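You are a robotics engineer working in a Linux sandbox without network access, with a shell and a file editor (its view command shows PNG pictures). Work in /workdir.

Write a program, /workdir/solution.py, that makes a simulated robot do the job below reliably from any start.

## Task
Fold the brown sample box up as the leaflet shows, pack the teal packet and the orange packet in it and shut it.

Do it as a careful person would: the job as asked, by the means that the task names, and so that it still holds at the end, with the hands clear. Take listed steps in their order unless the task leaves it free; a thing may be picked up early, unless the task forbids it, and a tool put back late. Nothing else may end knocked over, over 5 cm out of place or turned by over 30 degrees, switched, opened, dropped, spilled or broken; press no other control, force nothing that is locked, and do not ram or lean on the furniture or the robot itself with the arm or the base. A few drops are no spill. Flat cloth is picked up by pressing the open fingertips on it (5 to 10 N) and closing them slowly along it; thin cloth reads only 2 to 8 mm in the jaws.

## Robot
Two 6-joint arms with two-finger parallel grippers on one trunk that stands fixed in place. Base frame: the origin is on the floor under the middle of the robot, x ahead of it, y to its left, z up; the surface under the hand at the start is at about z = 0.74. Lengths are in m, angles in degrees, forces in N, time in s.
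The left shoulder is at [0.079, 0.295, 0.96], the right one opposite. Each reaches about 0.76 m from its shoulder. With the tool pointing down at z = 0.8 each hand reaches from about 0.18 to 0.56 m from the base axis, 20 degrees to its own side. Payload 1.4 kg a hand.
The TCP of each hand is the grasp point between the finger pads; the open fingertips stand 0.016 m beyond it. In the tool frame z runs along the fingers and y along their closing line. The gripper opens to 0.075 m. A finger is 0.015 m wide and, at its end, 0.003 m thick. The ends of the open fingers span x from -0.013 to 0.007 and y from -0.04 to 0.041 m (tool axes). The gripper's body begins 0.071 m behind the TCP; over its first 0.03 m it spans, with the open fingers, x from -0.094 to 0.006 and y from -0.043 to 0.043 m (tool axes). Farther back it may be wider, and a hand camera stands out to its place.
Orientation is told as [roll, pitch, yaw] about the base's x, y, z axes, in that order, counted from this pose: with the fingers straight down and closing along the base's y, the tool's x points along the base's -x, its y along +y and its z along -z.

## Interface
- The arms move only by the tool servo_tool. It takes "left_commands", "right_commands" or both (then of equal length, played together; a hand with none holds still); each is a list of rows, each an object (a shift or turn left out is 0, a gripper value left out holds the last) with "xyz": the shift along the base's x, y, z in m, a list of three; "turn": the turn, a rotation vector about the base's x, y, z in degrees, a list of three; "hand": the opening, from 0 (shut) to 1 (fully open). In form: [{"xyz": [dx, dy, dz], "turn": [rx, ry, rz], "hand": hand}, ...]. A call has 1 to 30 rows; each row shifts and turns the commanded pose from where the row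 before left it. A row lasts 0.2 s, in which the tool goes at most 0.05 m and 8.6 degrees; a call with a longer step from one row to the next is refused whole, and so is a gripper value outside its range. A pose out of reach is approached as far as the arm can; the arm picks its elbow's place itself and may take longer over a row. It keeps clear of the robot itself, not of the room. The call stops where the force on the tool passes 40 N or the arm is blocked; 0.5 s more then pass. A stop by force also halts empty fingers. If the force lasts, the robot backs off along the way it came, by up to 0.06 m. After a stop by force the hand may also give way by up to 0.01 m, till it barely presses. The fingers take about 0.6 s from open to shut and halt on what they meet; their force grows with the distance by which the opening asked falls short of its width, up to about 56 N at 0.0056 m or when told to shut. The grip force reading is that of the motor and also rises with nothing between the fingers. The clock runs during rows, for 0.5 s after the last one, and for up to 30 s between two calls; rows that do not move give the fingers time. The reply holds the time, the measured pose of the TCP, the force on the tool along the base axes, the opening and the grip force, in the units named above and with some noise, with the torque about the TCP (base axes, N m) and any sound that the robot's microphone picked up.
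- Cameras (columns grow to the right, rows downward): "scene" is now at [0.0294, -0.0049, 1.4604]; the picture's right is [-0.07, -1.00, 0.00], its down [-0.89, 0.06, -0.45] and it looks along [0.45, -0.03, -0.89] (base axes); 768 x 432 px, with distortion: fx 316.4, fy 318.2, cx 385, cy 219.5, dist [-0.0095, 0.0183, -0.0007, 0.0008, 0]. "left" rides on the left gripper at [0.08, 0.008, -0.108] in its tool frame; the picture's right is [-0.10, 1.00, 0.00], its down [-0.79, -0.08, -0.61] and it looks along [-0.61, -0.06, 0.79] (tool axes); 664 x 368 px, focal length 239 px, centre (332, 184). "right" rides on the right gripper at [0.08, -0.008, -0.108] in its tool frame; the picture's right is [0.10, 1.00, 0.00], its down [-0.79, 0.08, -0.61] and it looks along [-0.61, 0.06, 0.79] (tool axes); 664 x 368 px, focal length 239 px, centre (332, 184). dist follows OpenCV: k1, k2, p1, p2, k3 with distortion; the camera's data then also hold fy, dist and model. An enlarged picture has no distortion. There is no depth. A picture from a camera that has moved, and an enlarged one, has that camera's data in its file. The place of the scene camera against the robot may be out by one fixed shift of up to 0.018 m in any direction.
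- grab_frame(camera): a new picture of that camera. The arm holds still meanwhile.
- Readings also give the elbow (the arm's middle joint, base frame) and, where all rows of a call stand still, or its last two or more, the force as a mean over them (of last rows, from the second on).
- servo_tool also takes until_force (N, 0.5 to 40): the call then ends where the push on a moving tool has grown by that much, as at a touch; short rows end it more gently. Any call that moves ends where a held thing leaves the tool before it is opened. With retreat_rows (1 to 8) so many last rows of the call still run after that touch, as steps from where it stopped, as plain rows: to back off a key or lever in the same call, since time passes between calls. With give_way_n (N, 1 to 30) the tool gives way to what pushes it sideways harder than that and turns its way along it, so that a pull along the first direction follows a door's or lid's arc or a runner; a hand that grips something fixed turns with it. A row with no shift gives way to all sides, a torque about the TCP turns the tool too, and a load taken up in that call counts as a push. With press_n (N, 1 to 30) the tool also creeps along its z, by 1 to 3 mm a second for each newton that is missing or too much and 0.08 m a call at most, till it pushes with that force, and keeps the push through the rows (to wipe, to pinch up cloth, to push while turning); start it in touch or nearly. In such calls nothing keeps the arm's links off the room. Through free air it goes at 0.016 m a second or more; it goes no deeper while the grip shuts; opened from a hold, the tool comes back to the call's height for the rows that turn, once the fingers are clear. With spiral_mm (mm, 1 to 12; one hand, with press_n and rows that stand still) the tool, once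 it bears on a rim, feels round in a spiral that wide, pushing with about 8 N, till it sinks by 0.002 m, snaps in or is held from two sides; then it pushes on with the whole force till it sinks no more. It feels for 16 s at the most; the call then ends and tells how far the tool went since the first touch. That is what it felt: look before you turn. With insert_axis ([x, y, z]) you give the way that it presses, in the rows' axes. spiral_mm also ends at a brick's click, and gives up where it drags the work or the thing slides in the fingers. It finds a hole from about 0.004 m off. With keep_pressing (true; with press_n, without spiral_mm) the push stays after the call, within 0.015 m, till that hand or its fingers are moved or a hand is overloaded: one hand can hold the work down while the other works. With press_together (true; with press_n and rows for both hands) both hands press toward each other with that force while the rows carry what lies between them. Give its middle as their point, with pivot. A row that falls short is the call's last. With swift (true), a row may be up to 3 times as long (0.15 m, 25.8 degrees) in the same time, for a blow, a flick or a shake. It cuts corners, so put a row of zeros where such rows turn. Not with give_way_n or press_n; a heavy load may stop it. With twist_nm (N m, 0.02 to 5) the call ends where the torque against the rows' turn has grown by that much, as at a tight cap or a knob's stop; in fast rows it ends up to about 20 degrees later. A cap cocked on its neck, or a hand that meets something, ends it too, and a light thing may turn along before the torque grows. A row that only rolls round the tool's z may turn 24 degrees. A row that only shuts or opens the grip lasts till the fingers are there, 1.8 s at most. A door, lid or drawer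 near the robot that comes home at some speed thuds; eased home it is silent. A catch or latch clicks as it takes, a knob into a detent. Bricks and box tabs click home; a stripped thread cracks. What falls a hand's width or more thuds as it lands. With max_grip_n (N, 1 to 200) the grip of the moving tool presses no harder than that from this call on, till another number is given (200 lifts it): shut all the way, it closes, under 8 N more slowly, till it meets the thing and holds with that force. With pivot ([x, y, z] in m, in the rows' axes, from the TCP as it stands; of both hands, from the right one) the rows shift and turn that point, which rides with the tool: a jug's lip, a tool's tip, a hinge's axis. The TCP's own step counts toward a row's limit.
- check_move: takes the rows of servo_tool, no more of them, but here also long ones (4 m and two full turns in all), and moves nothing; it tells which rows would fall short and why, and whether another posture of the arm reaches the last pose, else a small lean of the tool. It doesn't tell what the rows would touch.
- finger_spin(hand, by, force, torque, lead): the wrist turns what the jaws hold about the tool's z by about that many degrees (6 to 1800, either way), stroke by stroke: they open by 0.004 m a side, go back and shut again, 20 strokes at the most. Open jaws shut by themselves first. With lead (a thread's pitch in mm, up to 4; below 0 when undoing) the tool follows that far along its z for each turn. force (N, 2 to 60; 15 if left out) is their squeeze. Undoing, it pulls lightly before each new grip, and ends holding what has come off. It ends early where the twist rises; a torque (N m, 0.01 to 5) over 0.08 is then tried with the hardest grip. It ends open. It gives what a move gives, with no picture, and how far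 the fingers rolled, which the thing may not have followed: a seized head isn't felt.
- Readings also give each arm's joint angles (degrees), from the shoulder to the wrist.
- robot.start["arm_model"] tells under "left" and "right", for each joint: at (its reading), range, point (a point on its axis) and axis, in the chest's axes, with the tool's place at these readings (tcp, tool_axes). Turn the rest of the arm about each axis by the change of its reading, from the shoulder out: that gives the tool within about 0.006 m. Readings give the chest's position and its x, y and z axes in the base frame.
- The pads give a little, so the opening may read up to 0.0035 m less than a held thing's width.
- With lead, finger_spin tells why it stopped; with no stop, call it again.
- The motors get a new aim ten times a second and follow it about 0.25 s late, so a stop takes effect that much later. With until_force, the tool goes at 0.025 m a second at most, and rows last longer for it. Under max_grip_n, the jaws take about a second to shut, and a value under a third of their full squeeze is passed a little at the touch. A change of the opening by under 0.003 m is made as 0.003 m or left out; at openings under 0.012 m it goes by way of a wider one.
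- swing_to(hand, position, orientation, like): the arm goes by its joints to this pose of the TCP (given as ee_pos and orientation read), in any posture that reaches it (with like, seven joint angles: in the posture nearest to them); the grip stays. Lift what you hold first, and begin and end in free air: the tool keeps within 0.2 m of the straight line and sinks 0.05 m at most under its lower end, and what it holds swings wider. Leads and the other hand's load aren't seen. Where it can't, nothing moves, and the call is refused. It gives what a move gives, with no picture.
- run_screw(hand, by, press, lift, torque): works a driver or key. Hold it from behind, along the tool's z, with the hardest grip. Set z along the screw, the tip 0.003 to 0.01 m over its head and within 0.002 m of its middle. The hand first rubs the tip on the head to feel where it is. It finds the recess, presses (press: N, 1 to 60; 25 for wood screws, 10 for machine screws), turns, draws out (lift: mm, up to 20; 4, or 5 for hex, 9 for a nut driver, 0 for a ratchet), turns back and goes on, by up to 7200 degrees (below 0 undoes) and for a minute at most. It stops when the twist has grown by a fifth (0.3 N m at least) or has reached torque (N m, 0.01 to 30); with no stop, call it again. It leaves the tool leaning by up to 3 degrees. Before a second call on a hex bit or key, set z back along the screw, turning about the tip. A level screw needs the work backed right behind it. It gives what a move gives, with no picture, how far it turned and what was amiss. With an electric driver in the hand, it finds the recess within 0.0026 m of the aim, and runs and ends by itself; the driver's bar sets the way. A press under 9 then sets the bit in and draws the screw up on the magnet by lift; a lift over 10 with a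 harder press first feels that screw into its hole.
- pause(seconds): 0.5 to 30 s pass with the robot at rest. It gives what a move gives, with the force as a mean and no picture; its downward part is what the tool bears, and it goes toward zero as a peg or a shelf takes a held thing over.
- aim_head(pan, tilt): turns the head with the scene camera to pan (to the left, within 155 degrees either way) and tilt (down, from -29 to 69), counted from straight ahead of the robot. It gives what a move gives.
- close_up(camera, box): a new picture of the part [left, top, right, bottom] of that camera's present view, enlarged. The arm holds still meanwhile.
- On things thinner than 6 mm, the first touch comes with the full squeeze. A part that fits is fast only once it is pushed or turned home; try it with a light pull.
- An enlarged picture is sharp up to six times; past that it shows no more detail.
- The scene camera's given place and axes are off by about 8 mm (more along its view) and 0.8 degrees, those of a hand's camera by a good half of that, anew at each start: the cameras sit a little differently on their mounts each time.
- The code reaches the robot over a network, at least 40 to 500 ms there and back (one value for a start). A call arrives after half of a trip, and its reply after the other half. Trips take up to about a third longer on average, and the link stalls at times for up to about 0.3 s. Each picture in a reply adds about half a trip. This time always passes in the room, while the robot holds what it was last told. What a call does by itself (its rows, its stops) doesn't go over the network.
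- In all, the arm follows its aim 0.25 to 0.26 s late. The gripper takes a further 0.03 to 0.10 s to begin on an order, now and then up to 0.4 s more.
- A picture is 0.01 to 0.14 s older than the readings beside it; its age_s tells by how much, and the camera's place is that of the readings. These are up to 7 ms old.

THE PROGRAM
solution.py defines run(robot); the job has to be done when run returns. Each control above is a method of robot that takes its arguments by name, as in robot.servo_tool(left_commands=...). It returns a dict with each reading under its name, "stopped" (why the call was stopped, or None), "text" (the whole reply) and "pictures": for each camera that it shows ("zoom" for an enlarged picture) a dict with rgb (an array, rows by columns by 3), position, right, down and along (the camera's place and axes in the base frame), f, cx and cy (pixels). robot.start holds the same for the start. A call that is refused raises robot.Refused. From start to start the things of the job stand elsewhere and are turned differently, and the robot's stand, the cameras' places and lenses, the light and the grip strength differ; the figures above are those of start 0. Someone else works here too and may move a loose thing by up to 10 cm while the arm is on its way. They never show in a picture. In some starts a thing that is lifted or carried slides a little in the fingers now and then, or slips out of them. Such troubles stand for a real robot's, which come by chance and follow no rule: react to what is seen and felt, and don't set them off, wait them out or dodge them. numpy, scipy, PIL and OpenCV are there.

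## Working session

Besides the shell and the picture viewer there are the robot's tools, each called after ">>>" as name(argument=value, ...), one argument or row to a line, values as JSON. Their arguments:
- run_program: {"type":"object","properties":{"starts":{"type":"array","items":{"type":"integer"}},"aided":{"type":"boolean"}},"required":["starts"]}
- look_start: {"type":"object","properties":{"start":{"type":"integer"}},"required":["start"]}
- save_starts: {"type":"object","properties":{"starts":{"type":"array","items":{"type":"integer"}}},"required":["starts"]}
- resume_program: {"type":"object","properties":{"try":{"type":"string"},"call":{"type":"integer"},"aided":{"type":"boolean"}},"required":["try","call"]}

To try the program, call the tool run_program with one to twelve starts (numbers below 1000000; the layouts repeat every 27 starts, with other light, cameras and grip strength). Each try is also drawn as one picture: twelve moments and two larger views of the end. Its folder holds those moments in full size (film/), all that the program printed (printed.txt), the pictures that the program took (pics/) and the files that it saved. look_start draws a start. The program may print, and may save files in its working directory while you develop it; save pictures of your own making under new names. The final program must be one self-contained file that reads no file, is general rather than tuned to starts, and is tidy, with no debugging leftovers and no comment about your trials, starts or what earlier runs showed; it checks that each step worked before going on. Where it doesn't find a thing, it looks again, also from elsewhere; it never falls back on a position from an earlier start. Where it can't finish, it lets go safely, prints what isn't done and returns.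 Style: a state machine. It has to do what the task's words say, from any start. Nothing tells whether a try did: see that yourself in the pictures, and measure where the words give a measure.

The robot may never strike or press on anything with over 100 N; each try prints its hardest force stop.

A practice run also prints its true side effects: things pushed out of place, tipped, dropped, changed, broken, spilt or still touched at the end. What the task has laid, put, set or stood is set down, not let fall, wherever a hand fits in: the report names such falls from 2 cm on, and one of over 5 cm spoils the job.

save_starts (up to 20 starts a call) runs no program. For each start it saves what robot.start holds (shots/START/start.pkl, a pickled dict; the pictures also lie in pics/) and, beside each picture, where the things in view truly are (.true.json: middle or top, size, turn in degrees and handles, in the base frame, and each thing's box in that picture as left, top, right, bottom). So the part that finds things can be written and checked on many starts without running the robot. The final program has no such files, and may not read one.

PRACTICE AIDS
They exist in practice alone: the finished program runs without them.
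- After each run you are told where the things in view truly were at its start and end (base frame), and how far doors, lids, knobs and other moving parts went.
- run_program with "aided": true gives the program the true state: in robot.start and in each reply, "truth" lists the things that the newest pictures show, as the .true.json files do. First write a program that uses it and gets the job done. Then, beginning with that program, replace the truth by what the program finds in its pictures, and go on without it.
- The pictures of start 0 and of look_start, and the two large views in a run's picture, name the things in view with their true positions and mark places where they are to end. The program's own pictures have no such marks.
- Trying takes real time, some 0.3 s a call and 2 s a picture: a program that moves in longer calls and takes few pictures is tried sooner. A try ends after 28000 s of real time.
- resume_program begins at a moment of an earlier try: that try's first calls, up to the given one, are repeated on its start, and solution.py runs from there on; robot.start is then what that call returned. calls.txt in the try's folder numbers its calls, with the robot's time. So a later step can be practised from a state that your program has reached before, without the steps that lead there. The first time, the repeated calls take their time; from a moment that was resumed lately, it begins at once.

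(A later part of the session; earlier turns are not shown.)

```bash
cd /workdir; cat src/d_vision.py src/e_find.py
```

```text
# ---------------------------------------------------------------- seeing

def edge_marks(spacing=7 * MM):
    """Points along the blank's edges: panel, place, direction, outward normal, hinge or -1."""
    marks = []

    def add(index, a, b, inside, hinge=-1, skip=()):
        length = np.linalg.norm(b - a)
        along = (b - a) / length
        out = np.cross(along, UP)
        out *= np.sign(out @ ((a + b) / 2 - inside))
        count = int(round(length / spacing))
        for k in range(count):
            p = a + (b - a) * (k + 0.5) / count
            if not any(child.covers((p + out * MM)[None])[0] for child in skip):
                marks.append((index, p, along, out, hinge))

    for index, (name, panel) in enumerate(PANELS.items()):
        children = [p for p in PANELS.values() if p.parent == name]
        middle = panel.outline.mean(0)
        for a, b in zip(panel.outline, panel.outline[1:]):
            if name != "base":
                add(index, a, b, middle, skip=children)
        if name != "base":
            add(index, panel.outline[-1], panel.outline[0], middle, index)
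    for slot in SLOTS:
        for a, b in ((slot[0], slot[1]), (slot[2], slot[3])):
            add(0, a, b, (a + b) - slot.mean(0))
    return [np.array(column) for column in zip(*marks)]


MARK_PANEL, MARK_PLACE, MARK_ALONG, MARK_OUT, MARK_HINGE = edge_marks()
MARK_PARENT = np.array([NAMES.index(PANELS[NAMES[i]].parent or "base") for i in MARK_PANEL])
MOVED_BY = np.array([[NAMES[i] in carried_by(name) for name in HINGES] for i in MARK_PANEL])


def step(x, at, width):
    return 0.5 + 0.5 * np.tanh((x - at) / width)


def tints(rgb, blur=0.8):
    """Log brightness, red over green and green over blue."""
    logs = np.log(cv2.GaussianBlur(np.float32(rgb), (0, 0), blur) + 4.0)
    return np.dstack([logs.mean(2), logs[..., 0] - logs[..., 1], logs[..., 1] - logs[..., 2]])


def grey_of(tint, guess):
    """The tint that grey things have in a picture, or the guess where it shows too few of them."""
    pixels = tint[::4, ::4].reshape(-1, 3)
    pixels = pixels[(pixels[:, 0] > np.percentile(pixels[:, 0], 90) - 0.9) & (pixels[:, 0] < 5.45), 1:]
    grey = np.array(guess)
    for reach in (0.22, 0.16, 0.12):
        near = pixels[np.linalg.norm(pixels - grey, axis=1) < reach]
        if len(near) < 0.08 * len(pixels):
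            return np.array(guess)
        grey = np.median(near, axis=0)
    return grey


class View:
    """A picture with its camera, whose axes are the picture's right, down and along."""

    def __init__(self, picture, grey=(0.0, 0.05)):
        self.rgb = np.asarray(picture["rgb"])
        given = np.column_stack([picture["right"], picture["down"], picture["along"]])
        self.place(Pose(picture["position"], Rotation.from_matrix(given).as_matrix()))
        self.f = np.array([picture["f"], picture.get("fy", picture["f"])], float)
        self.middle = np.array([picture["cx"], picture["cy"]], float) - 0.5
        self.size = np.array(self.rgb.shape[1::-1])
        if "dist" in picture:
            K = np.array([[self.f[0], 0, self.middle[0]], [0, self.f[1], self.middle[1]], [0, 0, 1]])
            self.rgb = cv2.undistort(self.rgb, K, np.array(picture["dist"], float))
        tint = tints(self.rgb)
        self.grey = grey_of(tint, grey)
        self.tint = tint - np.float32([0, *self.grey])
        red, yellow = cv2.GaussianBlur(self.tint[..., 1:], (0, 0), 0.8).transpose(2, 0, 1)
        self.card = np.float32(step(yellow, 0.2, 0.07) * step(red, 0.06, 0.05) * (1 - step(red, 0.6, 0.08)))
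        self.layers = np.dstack([self.tint, self.card])
        self.screen = np.full(self.card.shape, 9.0, np.float32)

    def place(self, camera):
        self.camera, self.position, self.R = camera, camera.p, camera.R

    def hide_behind(self, bodies):
        """Note what these convex bodies, each a set of points, cover."""
        seen = [self.project(body) for body in bodies]
        seen = [(pixels[depth > 0.01], depth[depth > 0.01].min()) for pixels, depth in seen if (depth > 0.01).sum() > 3]
        for pixels, depth in sorted(seen, key=lambda pair: -pair[1]):
            cv2.fillConvexPoly(self.screen, cv2.convexHull(np.int32(pixels)), float(depth))
        self.screen = cv2.erode(self.screen, np.ones((7, 7)))

    def project(self, points):
        local = (np.atleast_2d(points) - self.position) @ self.R
        depth = np.maximum(local[:, 2], 1e-3)
        return self.middle + self.f * local[:, :2] / depth[:, None], local[:, 2]

    def rays(self, pixels):
        pixels = np.atleast_2d(pixels)
        return np.column_stack([(pixels - self.middle) / self.f, np.ones(len(pixels))]) @ self.R.T

    def onto(self, pixels, height):
        rays = self.rays(pixels)
        return self.position + rays * ((height - self.position[2]) / rays[:, 2])[:, None]

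    def shows(self, pixels, rim=3):
        return ((pixels > rim) & (pixels < self.size - 1 - rim)).all(-1)

    def read(self, layer, pixels):
        flat = np.float32(np.clip(pixels, -9e3, 9e3)).reshape(len(pixels), -1, 2)
        values = cv2.remap(layer, flat[..., 0], flat[..., 1], cv2.INTER_LINEAR, borderMode=cv2.BORDER_REPLICATE)
        return values.reshape(pixels.shape[:-1] + layer.shape[2:])


def first_hits(frames, eye, rays, skip=None, rim=0.0):
    """How far along each ray (1 = its full length) it first meets a panel."""
    nearest = np.full(len(rays), np.inf)
    for index, name in enumerate(NAMES):
        frame = frames[name]
        start, way = (eye - frame.p) @ frame.R, rays @ frame.R
        reach = -start[2] / np.where(np.abs(way[:, 2]) < 1e-9, 1e-9, way[:, 2])
        hit = (reach > 0) & PANELS[name].covers(start + way * reach[:, None], rim)
        if skip is not None:
            hit &= (skip != index).all(0)
        nearest = np.where(hit, np.minimum(nearest, reach), nearest)
    return nearest


class Outline:
    """The edges of a carton that a view should show, with how each should look."""

    def __init__(self, carton, view, wanted=None):
        frames = carton.frames
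        R = np.array([frames[n].R for n in NAMES])[MARK_PANEL]
        shift = np.array([frames[n].p for n in NAMES])[MARK_PANEL]
        place = np.einsum("nij,nj->ni", R, MARK_PLACE) + shift
        bend = np.array([0.0] + [carton.angles[n] for n in HINGES])[MARK_PANEL]
        crease = MARK_HINGE >= 0
        pixels, depth = view.project(place)
        keep = view.shows(pixels) & (depth > 0.03) & (depth < view.read(view.screen, pixels))
        keep &= ~crease | (bend > 25)
        if wanted is not None:
            keep &= wanted
        ids = np.flatnonzero(keep)
        skip = np.array([MARK_PANEL[ids], np.where(crease[ids], MARK_PARENT[ids], -1)])
        lifted = place[ids] - view.position
        ids = ids[first_hits(frames, view.position, lifted, skip, 1.2 * MM) > 1 - 2.5 * MM / depth[ids]]

        R, place, pixels, crease = R[ids], place[ids], pixels[ids], crease[ids]
        along, out = np.einsum("nij,nj->ni", R, MARK_ALONG[ids]), np.einsum("nij,nj->ni", R, MARK_OUT[ids])
        sight = view.position - place
        face = R[:, :, 2] * np.sign((R[:, :, 2] * sight).sum(1))[:, None]
        tangent = view.project(place + along * MM)[0] - pixels
        scale = view.f[0] * MM / depth[ids]
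        self.length = np.linalg.norm(tangent, axis=1)
        tangent /= self.length[:, None] + 1e-9
        normal = tangent[:, ::-1] * [1, -1]

        def across(offset):
            return ((view.project(place + offset)[0] - pixels) * normal).sum(1)

        normal *= np.where(across(out * MM) < 0, -1, 1)[:, None]
        near, far = across(face * HALF), across(-face * HALF)
        beyond = view.rays(pixels + normal * (np.maximum(4 * scale, 3))[:, None])
        self.free = np.isinf(first_hits(frames, view.position, beyond, rim=MM))
        self.inner = np.where(crease & self.free, 1.5 * scale, near)
        self.outer = np.where(crease, self.inner, np.maximum(near, far))
        self.weight = np.where(crease & ~self.free, 0.4, 1.0) * np.minimum(self.length / scale * 1.5, 1)
        self.ids, self.place, self.pixels, self.depth = ids, place, pixels, depth[ids]
        self.tangent, self.normal, self.scale = tangent, normal, scale

    def likeness(self, view, offsets):
        """How much (0 to 1) the picture looks like each edge, when shifted across itself by the offsets."""
        def strip(shift):
            across = (offsets[None] + shift[:, None])[..., None, None] * self.normal[:, None, None]
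            sideways = np.array([-1.0, -0.5, 0.0, 0.5, 1.0])[:, None] * (self.tangent * np.minimum(
                2.5 * self.length, 6)[:, None])[:, None, None]
            return view.read(view.layers, self.pixels[:, None, None] + across + sideways).mean(2)

        def contrast(a, b):
            change = np.linalg.norm((a - b)[..., :3] * [1, 1.5, 1.5], axis=-1)
            return change ** 2 / (change ** 2 + 0.2 ** 2)

        inside, outside = strip(self.inner - 3), strip(self.outer + 3)
        edge = (contrast(strip(self.inner - 1), strip(self.inner + 1))
                + contrast(strip(self.outer - 1), strip(self.outer + 1))) / 2
        card = np.maximum(inside[..., 3], 0.15)
        return card * np.where(self.free[:, None], (0.15 + 0.85 * edge) * (1 - 0.85 * outside[..., 3]),
                               edge * (0.5 + 0.5 * outside[..., 3]))

    def pull(self, view, reach):
        """For each edge the shift (pixels) to its likeliest place within about reach, and the trust in it."""
        count = int(np.ceil(2.5 * reach / 0.75))
        offsets = np.arange(-count, count + 1) * 0.75
        like = self.likeness(view, offsets)
        shown = view.shows(self.pixels[:, None] + offsets[None, :, None] * self.normal[:, None])
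        odds = like ** 3 * shown * np.exp(-0.5 * (offsets / reach) ** 2)
        total = odds.sum(1) + 1e-9
        shift = odds @ offsets / total
        spread = odds @ offsets ** 2 / total - shift ** 2
        return shift, self.weight * total / (total + 0.1) * reach ** 2 / (reach ** 2 + spread)

    def slopes(self, view):
        """Pixels across each edge per metre that its point moves in the room."""
        local = (self.place - view.position) @ view.R
        g = self.normal * view.f / self.depth[:, None]
        return np.column_stack([g, -(g * local[:, :2]).sum(1) / self.depth]) @ view.R.T


def refine(carton, views, doubt, reaches=(8, 6, 4, 3, 2, 1.5, 1.5)):
    """Fit the carton's edges to the views.

    doubt gives the standard error of the first guess: "shift" (m) and "turn" (degrees) along
    the room's axes, and degrees under a crease's name. Returns the carton and the covariance left.
    """
    sigma = np.concatenate([np.broadcast_to(doubt.get("shift", 0.0), 3),
                            np.radians(np.broadcast_to(doubt.get("turn", 0.0), 3)),
                            np.radians([doubt.get(n, 0.0) for n in HINGES])]) + 1e-7
    first, state = carton, np.zeros(len(sigma))
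    for reach in reaches:
        H, g = np.diag(sigma ** -2.0), -state / sigma ** 2
        for view in views:
            outline = Outline(carton, view)
            if not len(outline.ids):
                continue
            shift, trust = outline.pull(view, reach)
            slope = outline.slopes(view)
            J = [slope, np.cross(outline.place - carton.pose.p, slope)]
            for k, name in enumerate(HINGES):
                pivot, axis = carton.hinge(name)
                way = np.cross(axis, outline.place - pivot)
                J.append(((way * slope).sum(1) * MOVED_BY[outline.ids, k])[:, None])
            J = np.hstack(J)
            weight = trust / (2.0 + 0.3 * reach ** 2)
            H += J.T @ (J * weight[:, None])
            g += J.T @ (shift * weight)
        state = state + np.linalg.solve(H, g)
        carton = Carton(Pose(first.pose.p + state[:3], twist(state[3:6]) @ first.pose.R),
                        {n: first.angles[n] + np.degrees(a) for n, a in zip(HINGES, state[6:])})
    return carton, np.linalg.inv(H)


def agreement(carton, views, slack=1.5, names=None):
    """The mean likeness of the edges that should show, and their number."""
    wanted = None if names is None else np.isin(MARK_PANEL, [NAMES.index(n) for n in names])
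    total = count = 0.0
    for view in views:
        outline = Outline(carton, view, wanted)
        if len(outline.ids):
            like = outline.likeness(view, np.linspace(-slack, slack, 1 + 2 * int(np.ceil(slack)))).max(1)
            total += like @ outline.weight
            count += outline.weight.sum()
    return total / (count + 1e-6), count



# ---------------------------------------------------------------- finding things

CELL = 4 * MM
MAP_X, MAP_Y = np.arange(0.0, 1.1, CELL), np.arange(-0.6, 0.7, CELL)
MAP = np.dstack([*np.meshgrid(MAP_X, MAP_Y, indexing="ij"), np.full((len(MAP_X), len(MAP_Y)), TABLE)])
PACKET = np.array([48, 75, 18]) * MM
PACKET_CORNERS = np.array(list(itertools.product((-0.5, 0.5), repeat=3))) * PACKET
PACKET_DOTS = np.array(list(itertools.product(*(steps(-h, h, 10 * MM) for h in PACKET / 2))))
COLOURS = ("teal", "orange")


def from_above(view, layer):
    """A layer of the view drawn on the map of the table's plane, and where the view shows that plane."""
    pixels = view.project(MAP.reshape(-1, 3))[0].reshape(*MAP.shape[:2], 2)
    return view.read(layer, pixels), view.shows(pixels) & (view.read(view.screen, pixels) > 5)


def blank_guesses(view):
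    """Flat cartons that match the brown of the view best, one for each way round."""
    card, shown = from_above(view, view.card)
    brown = np.float32((card - 0.5) * shown)
    reach, found = 76, []
    padded = cv2.copyMakeBorder(brown, *[reach] * 4, cv2.BORDER_CONSTANT)
    for yaw in range(0, 360, 4):
        shape = np.zeros((2 * reach + 1,) * 2, np.float32)
        for panel in PANELS.values():
            cells = (panel.outline @ turn(UP, yaw).T)[:, 1::-1] / CELL + reach
            cv2.fillPoly(shape, [np.int32(np.round(cells))], 1.0)
        match = cv2.matchTemplate(padded, 2 * shape - cv2.dilate(shape, np.ones((11, 11))), cv2.TM_CCORR)
        cell = np.unravel_index(match.argmax(), match.shape)
        found.append((match[cell], yaw, cell))
    best = max(found)
    other = max(f for f in found if abs(wrap(f[1] - best[1])) > 90)
    return [Carton.lying(*MAP[cell][:2], yaw) for _, yaw, cell in (best, other)]


def table_corner(view, carton):
    """The x of the table's front edge and the y of its right edge, from where its light top ends."""
    light = from_above(view, view.tint[..., 0])[0]
    middle = carton.at(0, 0)

    def edge(strip, places, low, high):
        rise = np.percentile(strip[4:] - strip[:-4], 60, axis=1)
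        rise = np.where((places[2:-2] > low) & (places[2:-2] < high), np.maximum(rise, 0), 0)
        near = np.abs(np.arange(len(rise)) - rise.argmax()) < 5
        return np.average(places[2:-2][near], weights=rise[near] ** 2 + 1e-9)

    right = edge(light[(MAP_X > 0.32) & (MAP_X < 0.5)].T, MAP_Y, middle[1] - 0.45, middle[1])
    front = edge(light[:, (MAP_Y > right) & (MAP_Y < 0.3)], MAP_X, 0.1, middle[0])
    return front, right


def other_things(view, corner, known):
    """Points on all that stands on the table besides the known bodies, taken as half as tall as it looks long."""
    tint, shown = from_above(view, view.tint)
    light = np.uint8(np.clip(tint[..., 0] * 45, 0, 255))
    odd = np.abs(np.float32(light) - cv2.medianBlur(light, 31)) > 0.33 * 45
    odd |= np.linalg.norm(tint[..., 1:], axis=2) > 0.3
    covered = np.zeros(odd.shape, np.uint8)
    for body in known:
        flat = view.onto(view.project(body)[0], TABLE)
        cv2.fillConvexPoly(covered, cv2.convexHull(np.int32((flat - MAP[0, 0])[:, 1::-1] / CELL)), 1)
    odd &= shown & (cv2.dilate(covered, np.ones((9, 9))) == 0)
    odd &= (MAP[..., 0] > corner[0] + 0.03) & (MAP[..., 1] > corner[1] + 0.02)
    odd = cv2.morphologyEx(np.uint8(odd), cv2.MORPH_CLOSE, np.ones((9, 9)))
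    points = [np.zeros((0, 3))]
    for contour in cv2.findContours(odd, cv2.RETR_EXTERNAL, cv2.CHAIN_APPROX_NONE)[0]:
        rim = MAP[contour[::3, 0, 1], contour[::3, 0, 0]]
        if cv2.contourArea(contour) > 20:
            away = np.linalg.norm((rim - view.position)[:, :2], axis=1)
            height = np.clip(np.ptp(rim[:, 0]) * (view.position[2] - TABLE) / away.min() / 2, 0.04, 0.35)
            points += [rim[away < away.min() + 0.15] + z * UP for z in steps(0.01, height, 0.025)]
    points = np.vstack(points)
    return points[points[:, 0] < 0.9]


def packet_mask(view, colour):
    red, yellow = view.tint[..., 1], view.tint[..., 2]
    mask = (red < -0.4) & (np.abs(yellow) < 0.2) if colour == "teal" else (red > 0.47) & (yellow > 0.4)
    return cv2.medianBlur(np.uint8(mask & (view.screen > 5)), 3)


def find_packet(view, colour, floor=TABLE):
    """The pose of a packet that lies flat at that height, from the outline of its colour, or None."""
    mask = cv2.morphologyEx(packet_mask(view, colour), cv2.MORPH_CLOSE, np.ones((5, 5)))
    ways = np.array([toward(a)[:2] for a in range(0, 360, 10)])
    best = (2.0 * MM, None)
    for contour in cv2.findContours(mask, cv2.RETR_EXTERNAL, cv2.CHAIN_APPROX_NONE)[0]:
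        rim = np.float64(contour[:, 0])
        flat = view.onto(rim, floor + PACKET[2])
        area = cv2.contourArea(cv2.convexHull(np.float32(flat[:, :2]))) / (PACKET[0] * PACKET[1])
        if not 0.6 < area < 2.2 or not view.shows(rim, 1).all():
            continue
        extent = (rim @ ways.T).max(0) + 0.5
        scale = view.project(flat.mean(0))[1][0] / view.f[0]

        def lying(x):
            return Pose([x[0], x[1], floor + PACKET[2] / 2], turn(UP, x[2]))

        def misfit(x):
            return ((view.project(lying(x)(PACKET_CORNERS))[0] @ ways.T).max(0) - extent) * scale - x[3]

        for yaw in (0, 60, 120):
            fit = least_squares(misfit, [*flat.mean(0)[:2], yaw, 0], x_scale=[MM, MM, 1, MM], loss="soft_l1", f_scale=MM)
            error = np.abs(fit.fun).mean() + max(0.0, abs(fit.x[3]) - 2 * MM - scale) / 2
            if error < best[0]:
                best = (error, lying(fit.x))
    return best[1]
```

```bash
cd /workdir; cat src/f_rig.py src/g_plan.py
```

```text
# ---------------------------------------------------------------- keeping clear

TRUNK = np.array([[x, y, z] for x in (-0.1, 0.145) for y in (-0.36, 0.36) for z in (0.86, 0.9)])
TRUNK_FRONT = 0.165
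ROOMY = 0.02
ELBOW_ROOM = 0.012
NOTHING = np.zeros((0, 3))


class Obstacles:
    """The table, the robot's trunk, a cloud of points on the things and one on the other arm."""

    def __init__(self, corner, points=NOTHING, rival=NOTHING):
        self.corner, self.points, self.rival = corner, points, rival

    def plus(self, *clouds):
        return Obstacles(self.corner, np.vstack([self.points, *clouds]), self.rival)

    def beside(self, arm, postures, opening):
        """With that arm in each of these postures."""
        bodies = [body for joints in postures for body in arm.bodies(joints, opening)]
        return Obstacles(self.corner, self.points, np.vstack([self.rival, *bodies]))

    def above_table(self, points):
        return np.max([points[:, 2] - TABLE, self.corner[0] - points[:, 0], self.corner[1] - points[:, 1]], axis=0)

    def gaps(self, arm, joints, opening):
        """How far the fingers, and the rest of the arm, keep clear."""
        pose, links = arm.pose_of(joints), arm.links(joints)
        skin = hand_skin(pose, opening)
        fixed = np.minimum(self.above_table(skin), skin[:, 0] - TRUNK_FRONT)
        count = 2 * len(FINGER_SKIN)
        beyond = np.minimum(self.above_table(links), (links - TRUNK[-1])[:, ::2].max(1)) - LINK_RADII
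        found = [(fixed[:count].min(), min(fixed[count:].min(), beyond.min()))]
        for points, room in ((self.points, 0.0), (self.rival, ELBOW_ROOM)):
            fingers, body = hand_gaps(pose, opening, points)
            found.append((fingers - room, min(body, (cdist(points, links) - LINK_RADII).min(initial=1.0)) - room))
        return np.min(found, axis=0)

    def gap(self, arm, joints, opening):
        return min(self.gaps(arm, joints, opening))


def route(arm, goal, obstacles, opening):
    """A path of joints from where the arm is to the goal that keeps clear of the obstacles."""
    ends = [(arm.pose_of(q), obstacles.gap(arm, q, opening)) for q in (arm.wanted, goal)]
    rng = np.random.default_rng(0)

    def clear(joints):
        pose = arm.pose_of(joints)
        needed = min(ROOMY, *(gap - 2 * MM + 0.15 * max(0.0, pose.apart(end)[0] - 0.01) for end, gap in ends))
        return obstacles.gap(arm, joints, opening) > needed

    def above(pose, joints, daring):
        lifted = arm.joints_for(pose.back(rng.uniform(0, 0.08)) + UP * rng.uniform(0, 0.14)
                                + rng.normal(0, 0.08 * daring, 3))
        if spare(lifted) < 2:
            lifted = joints - [0, rng.uniform(4, 25), 0, 0, 0, 0]
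        return np.clip(lifted + rng.normal(0, 8 * daring, 6), LOWEST + 2, HIGHEST - 2)

    found = []
    for attempt in range(600):
        stations = [arm.wanted, goal]
        if attempt:
            stations[1:1] = [above(pose, q, min(1.0, attempt / 200)) for (pose, _), q in zip(ends, stations)]
        if attempt > 30 and attempt % 2:
            stations.insert(2, np.clip((stations[1] + stations[2]) / 2 + rng.normal([0, -20, 0, 0, 0, 0], 15),
                                       LOWEST + 2, HIGHEST - 2))
        path = np.vstack([steps(a, b, 1.5)[1:] for a, b in zip(stations, stations[1:])])
        if all(clear(q) for q in rng.permutation(path)):
            found.append(path)
            if not attempt or len(found) == 3:
                break
    if not found:
        raise Trouble(f"no free way for the {arm.name} arm")
    return min(found, key=len)


# ---------------------------------------------------------------- driving the robot

class Rig:
    """The robot with its two arms and three cameras, in true coordinates."""

    def __init__(self, robot):
        self.robot = robot
        self.left, self.right = self.arms = Arm("left", robot.start), Arm("right", robot.start)
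        self.head_mount = Pose()
        self.greys = {}
        self.clicks = 0

    def other(self, arm):
        return self.left if arm is self.right else self.right

    def call(self, name, **arguments):
        try:
            reply = getattr(self.robot, name)(**arguments)
        except self.robot.Refused as refusal:
            raise Trouble(f"{name} was refused: {refusal}") from None
        if "left_ee_pos" in reply:
            for arm in self.arms:
                arm.take(reply)
        self.clicks += sum(line.count("click") for line in reply["text"].splitlines() if line.startswith("heard"))
        return reply

    def play(self, rows, **options):
        """Run each arm's rows together."""
        count = max(map(len, rows.values()))
        rows = {arm: own + [{"xyz": [0, 0, 0]}] * (count - len(own)) for arm, own in rows.items()}
        for first in range(0, count, 30):
            reply = self.call("servo_tool", **options,
                              **{arm.name + "_commands": own[first:first + 30] for arm, own in rows.items()})
            if reply["stopped"] or "out of reach" in reply["text"]:
                for arm in self.arms:
                    if arm in rows:
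                        arm.forget_aim()
                    elif reply["stopped"]:
                        arm.aim = arm.read
                        self.call("servo_tool", **{arm.name + "_commands": arm.rows_to(arm.wanted)})
                why = reply["stopped"] or "out of reach"
                raise (Slipped if "held thing" in why else Trouble)(f"a move was cut short ({why})")

    def drive(self, paths, pace=1.0, openings=None):
        """Lead each arm along its path of joints, all ending together; pace 1 is about 0.15 m a second."""
        paths = {arm: np.vstack([arm.wanted, path]) for arm, path in paths.items()}
        lengths = {}
        for arm, path in paths.items():
            poses = [arm.pose_of(q) for q in path]
            strides = np.array([a.apart(b) for a, b in zip(poses, poses[1:])]) / [0.03, 6.0]
            strides = np.maximum(strides.max(1), np.abs(np.diff(path, axis=0)).max(1) / 7)
            lengths[arm] = np.cumsum([0, *(strides + 1e-6)])
        count = math.ceil(max(length[-1] for length in lengths.values()) / pace)
        rows = {}
        for arm, path in paths.items():
            marks = np.linspace(0, lengths[arm][-1], count + 1)[1:]
            stations = np.column_stack([np.interp(marks, lengths[arm], joint) for joint in path.T])
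            rows[arm] = [row for q in stations for row in arm.rows_to(q)]
            if openings and arm in openings:
                arm.opening = openings[arm]
                rows[arm][0]["hand"] = arm.opening / WIDE
        self.play(rows)

    def follow(self, arm, poses, pace=0.5, opening=None):
        """Lead the tool in straight lines through the poses."""
        poses = [arm.goal, *poses]
        path = [arm.joints_for(pose) for a, b in zip(poses, poses[1:]) for pose in a.line_to(b)]
        if min(map(spare, path)) < -1:
            raise Trouble(f"the {arm.name} arm cannot reach that far")
        self.drive({arm: path}, pace, None if opening is None else {arm: opening})

    def settle(self, arm, within=1.0 * MM):
        """Take out what the arm, in free air, has fallen short of its goal."""
        for _ in range(4):
            distance, angle = arm.pose.apart(arm.goal)
            if distance < within and angle < 700 * within:
                break
            arm.learn_lag()
            self.play({arm: arm.rows_to(arm.wanted)})

    def bear_down(self, arm, pose, most=0.03):
        """Reach the height of a pose against what resists, by aiming at most that much lower."""
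        lead = 0.0
        for _ in range(6):
            with suppress(Slipped):
                self.follow(arm, [pose + -lead * UP], 0.25)
                short = (arm.pose.p - pose.p)[2]
                if short < 2 * MM or lead >= most:
                    break
                lead = min(most, lead + min(1.5 * short, 0.012))

    def grip(self, arm, opening, **options):
        arm.opening = opening
        self.play({arm: [{"hand": opening / WIDE}, {"xyz": [0, 0, 0]}]}, **options)

    def wait(self, seconds):
        self.call("pause", seconds=seconds)

    def swing(self, arm, joints):
        """Go by the robot's own joint move, which also sets what the motors are told."""
        pose = arm.chain(joints)[3]
        orientation = Rotation.from_matrix(pose.R @ np.diag([-1.0, 1.0, -1.0])).as_euler("xyz", degrees=True)
        self.call("swing_to", hand=arm.name, position=pose.p.tolist(), orientation=orientation.tolist())
        arm.aim, arm.wanted, arm.way = pose, joints, np.zeros(6)

    def view(self, camera, box=None):
        """A new picture with its camera put in its true place."""
        if box is None:
            picture = self.call("grab_frame", camera=camera)["pictures"][camera]
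        else:
            picture = self.call("close_up", camera=camera, box=[int(v) for v in box])["pictures"]["zoom"]
        view = View(picture, self.greys.get(camera, (0.0, 0.05)))
        self.greys.setdefault(camera, view.grey)
        view.arm = next((arm for arm in self.arms if arm.name == camera), None)
        view.given = view.arm.read.inverse() @ view.camera if view.arm else view.camera
        view.joints = view.arm.joints if view.arm else None
        view.place(self.camera_of(view))
        own = len(FINGER) * 2 + 1
        view.hide_behind([TRUNK] + [body for arm in self.arms
                                    for body in arm.bodies(arm.joints, arm.width)[:own if arm is view.arm else None]])
        return view

    def camera_of(self, view):
        if view.arm is None:
            return view.given @ self.head_mount
        return view.arm.pose_of(view.joints) @ view.given @ view.arm.mount


class Calibration:
    """Finds the errors of the joints' readings and of the cameras' mounts from views of the blank lying still."""

    ARM_DOUBT = [1.0, 2.0, 2.0, 3.0, 3.0, 3.0] + [0.004] * 3 + [0.01] * 3
    DOUBT = np.array(2 * ARM_DOUBT + [0.009] * 3 + [0.012] * 3 + [0.05, 0.05, 10.0])
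    SLACK = np.diag([0.7 * MM] * 3 + [0.003] * 3) ** 2

    def __init__(self, rig, carton):
        self.rig, self.first, self.carton = rig, carton, carton
        self.state = np.zeros(len(self.DOUBT))
        self.sightings = {}

    def put(self, state):
        values = state * self.DOUBT
        for arm, own in zip(self.rig.arms, (values[:12], values[12:24])):
            arm.errors, arm.mount = own[:6], Pose(own[6:9], twist(own[9:]))
        self.rig.head_mount = Pose(values[24:27], twist(values[27:30]))
        return Pose(self.first.pose.p + [*values[30:32], 0], turn(UP, values[32]) @ self.first.pose.R)

    def misfit(self, state):
        blank, misses = self.put(state), []
        for view, (camera, seen, weight) in self.sightings.items():
            expected = camera @ self.rig.camera_of(view).inverse() @ blank
            miss = weight @ np.concatenate([expected.p - seen.p, cv2.Rodrigues(expected.R @ seen.R.T)[0][:, 0]])
            misses.append(miss / (1 + miss @ miss / 40) ** 0.35)
        return np.concatenate([state, *misses])

    def sight(self, view, reaches):
        """Fit the blank in one view; tells whether it was found there."""
        view.place(self.rig.camera_of(view))
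        fits = [refine(self.carton, [view], {"shift": 0.02, "turn": 5}, r) for r in (reaches, (4, 3, 2, 1.5, 1.5))]
        (match, count), (seen, covariance) = max(((agreement(fit[0], [view]), fit) for fit in fits), key=lambda f: f[0])
        self.sightings.pop(view, None)
        if match > 0.2 and count > 25:
            weight = np.linalg.cholesky(np.linalg.inv(covariance[:6, :6] + self.SLACK)).T
            self.sightings[view] = view.camera, seen.pose, weight
        return view in self.sightings

    def solve(self):
        self.state = least_squares(self.misfit, self.state, method="lm", xtol=1e-4, ftol=1e-5).x
        self.carton = Carton(self.put(self.state))


# ---------------------------------------------------------------- choosing grips

PINCHED = 3 * MM
AJAR = 34 * MM
RUN_UP = 0.045


class Pinch:
    """The fingers on both faces of a panel, with their tips out (mm) from its crease and along it from its middle.

    They point at the crease but for the lean (degrees); flip tells which way round the hand is.
    """

    def __init__(self, arm, name, out, along, lean, flip):
        panel = PANELS[name]
        self.arm, self.name, self.choice = arm, name, (out, int(along), int(lean), flip)
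        pointing = panel.axis * math.sin(math.radians(lean)) - panel.outward * math.cos(math.radians(lean))
        self.local = tips_at(panel.pivot + (panel.outward * out + panel.axis * along) * MM, axes(pointing, flip * UP))

    def on(self, carton):
        return carton.frames[self.name] @ self.local

    def entry(self, standing, first):
        """The pose for the first carton, shifted so that the panel, as it stands, lies midway between the fingers."""
        pose = self.on(first)
        return pose + pose.R[:, 1] * (pose.R[:, 1] @ (self.on(standing).p - pose.p))

    def sweep(self, standing, plan):
        """The joints by which the arm takes this pinch and leads the carton through the plan."""
        poses = [self.entry(standing, plan[0]).back(RUN_UP)] + [self.on(carton) for carton in through(plan, 25)]
        return [joints for joints in map(self.arm.joints_for, poses) if joints is not None]

    def clear_of(self, carton):
        """The points of the carton that these fingers must not touch."""
        flat = [n for n in carried_by(self.name) if n == self.name or abs(carton.angles[n]) < 12]
        return carton.dots([n for n in NAMES if n not in flat])


def pinches(arm, name, outs, alongs, leans):
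    return [Pinch(arm, name, *choice) for choice in itertools.product(outs, alongs, leans, (1, -1))]


class Stroke:
    """A way for the fingertips over the base, as (y, z, opening) in mm, that moves the panel named and all on it."""

    def __init__(self, arm, name, way, R, x=0.0):
        self.arm, self.fixed = arm, [n for n in NAMES if n not in carried_by(name)]
        self.local = [(tips_at(np.array([x, y, z]) * MM, R), opening * MM) for y, z, opening in way]

    def on(self, carton):
        return [(carton.pose @ pose, opening) for pose, opening in self.local]

    def sweep(self, carton):
        return [self.arm.joints_for(pose) for pose, _ in self.on(carton)[::3]]

    def rate(self, carton, obstacles):
        obstacles = obstacles.plus(carton.dots(self.fixed))
        return ease(self.arm, [(pose, opening, obstacles) for pose, opening in self.on(carton)], 0.0)


def downward(leans):
    """Tool axes all round that lean so many degrees from straight down."""
    return [turn(toward(way), lean) @ axes(-UP, toward(spin))
            for lean in leans for way in range(0, 360 if lean else 1, 45) for spin in range(0, 360, 45)]


def ease(arm, stages, floor=-9.0):
    """How safely (1 or more is ample, 0 is at a limit) the arm passes stages of pose, opening and obstacles.

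    The rating is given up once it falls under the floor.
    """
    score, path = 2.0, []
    for pose, _, _ in stages:
        path.append(arm.joints_for(pose))
        score = min(score, spare(path[-1]) / 8)
        if score <= floor:
            return score
    for joints, (_, opening, obstacles) in zip(path, stages):
        fingers, body = obstacles.gaps(arm, joints, opening)
        score = min(score, (fingers - HALF) / 0.004, (body - HALF) / 0.012)
        if score <= floor:
            break
    return score


def easiest(options, rate, enough=1.2):
    """The first option rated as enough, or else the best one, with its rating."""
    best, top = None, -1.0
    for option in options:
        score = rate(option, top)
        if score > top:
            best, top = option, score
            if top >= enough:
                break
    return best, top


def best_pinch(options, cartons, obstacles, standing=None, enough=1.2):
    """The easiest pinch that leads the carton through these states, after being taken on the standing one."""
    cartons = through(cartons, 9)
    checked = [*cartons[-1:0:-3], cartons[0]]
    during = [obstacles.plus(options[0].clear_of(carton)) for carton in checked]
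    before = standing and obstacles.plus(standing.dots())

    def rate(pinch, floor):
        score = 2.0
        for carton in checked + cartons:
            score = min(score, spare(pinch.arm.joints_for(pinch.on(carton))) / 8)
            if score <= floor:
                return score
        stages = [(pinch.on(carton), PINCHED, rest) for carton, rest in zip(checked, during)]
        if standing:
            entry = pinch.entry(standing, cartons[0])
            stages += [(entry.back(way), AJAR, before) for way in (0, RUN_UP / 2, RUN_UP)]
        return min(score, ease(pinch.arm, stages, floor))

    return easiest(options, rate, enough)


def best_pin(arm, carton, spots, obstacles, shift=np.zeros(3), enough=1.3):
    """The easiest pose that presses on one of these spots (mm) where the table backs it, with room to shift."""
    places = [carton.at(x, y, 1.5) for x, y in spots]
    places = [place for place in places if (place[:2] - obstacles.corner).min() > 0.012]
    obstacles = obstacles.plus(carton.dots())
    options = [tips_at(place, R) for lean in (0, 15, 28) for R in downward([lean]) for place in places]
    return easiest(options, lambda pose, floor: ease(
        arm, [(pose + part * shift + z * UP, 0.0, obstacles) for part, z in ((0, 0.012), (1, 0.03))], floor), enough)
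```

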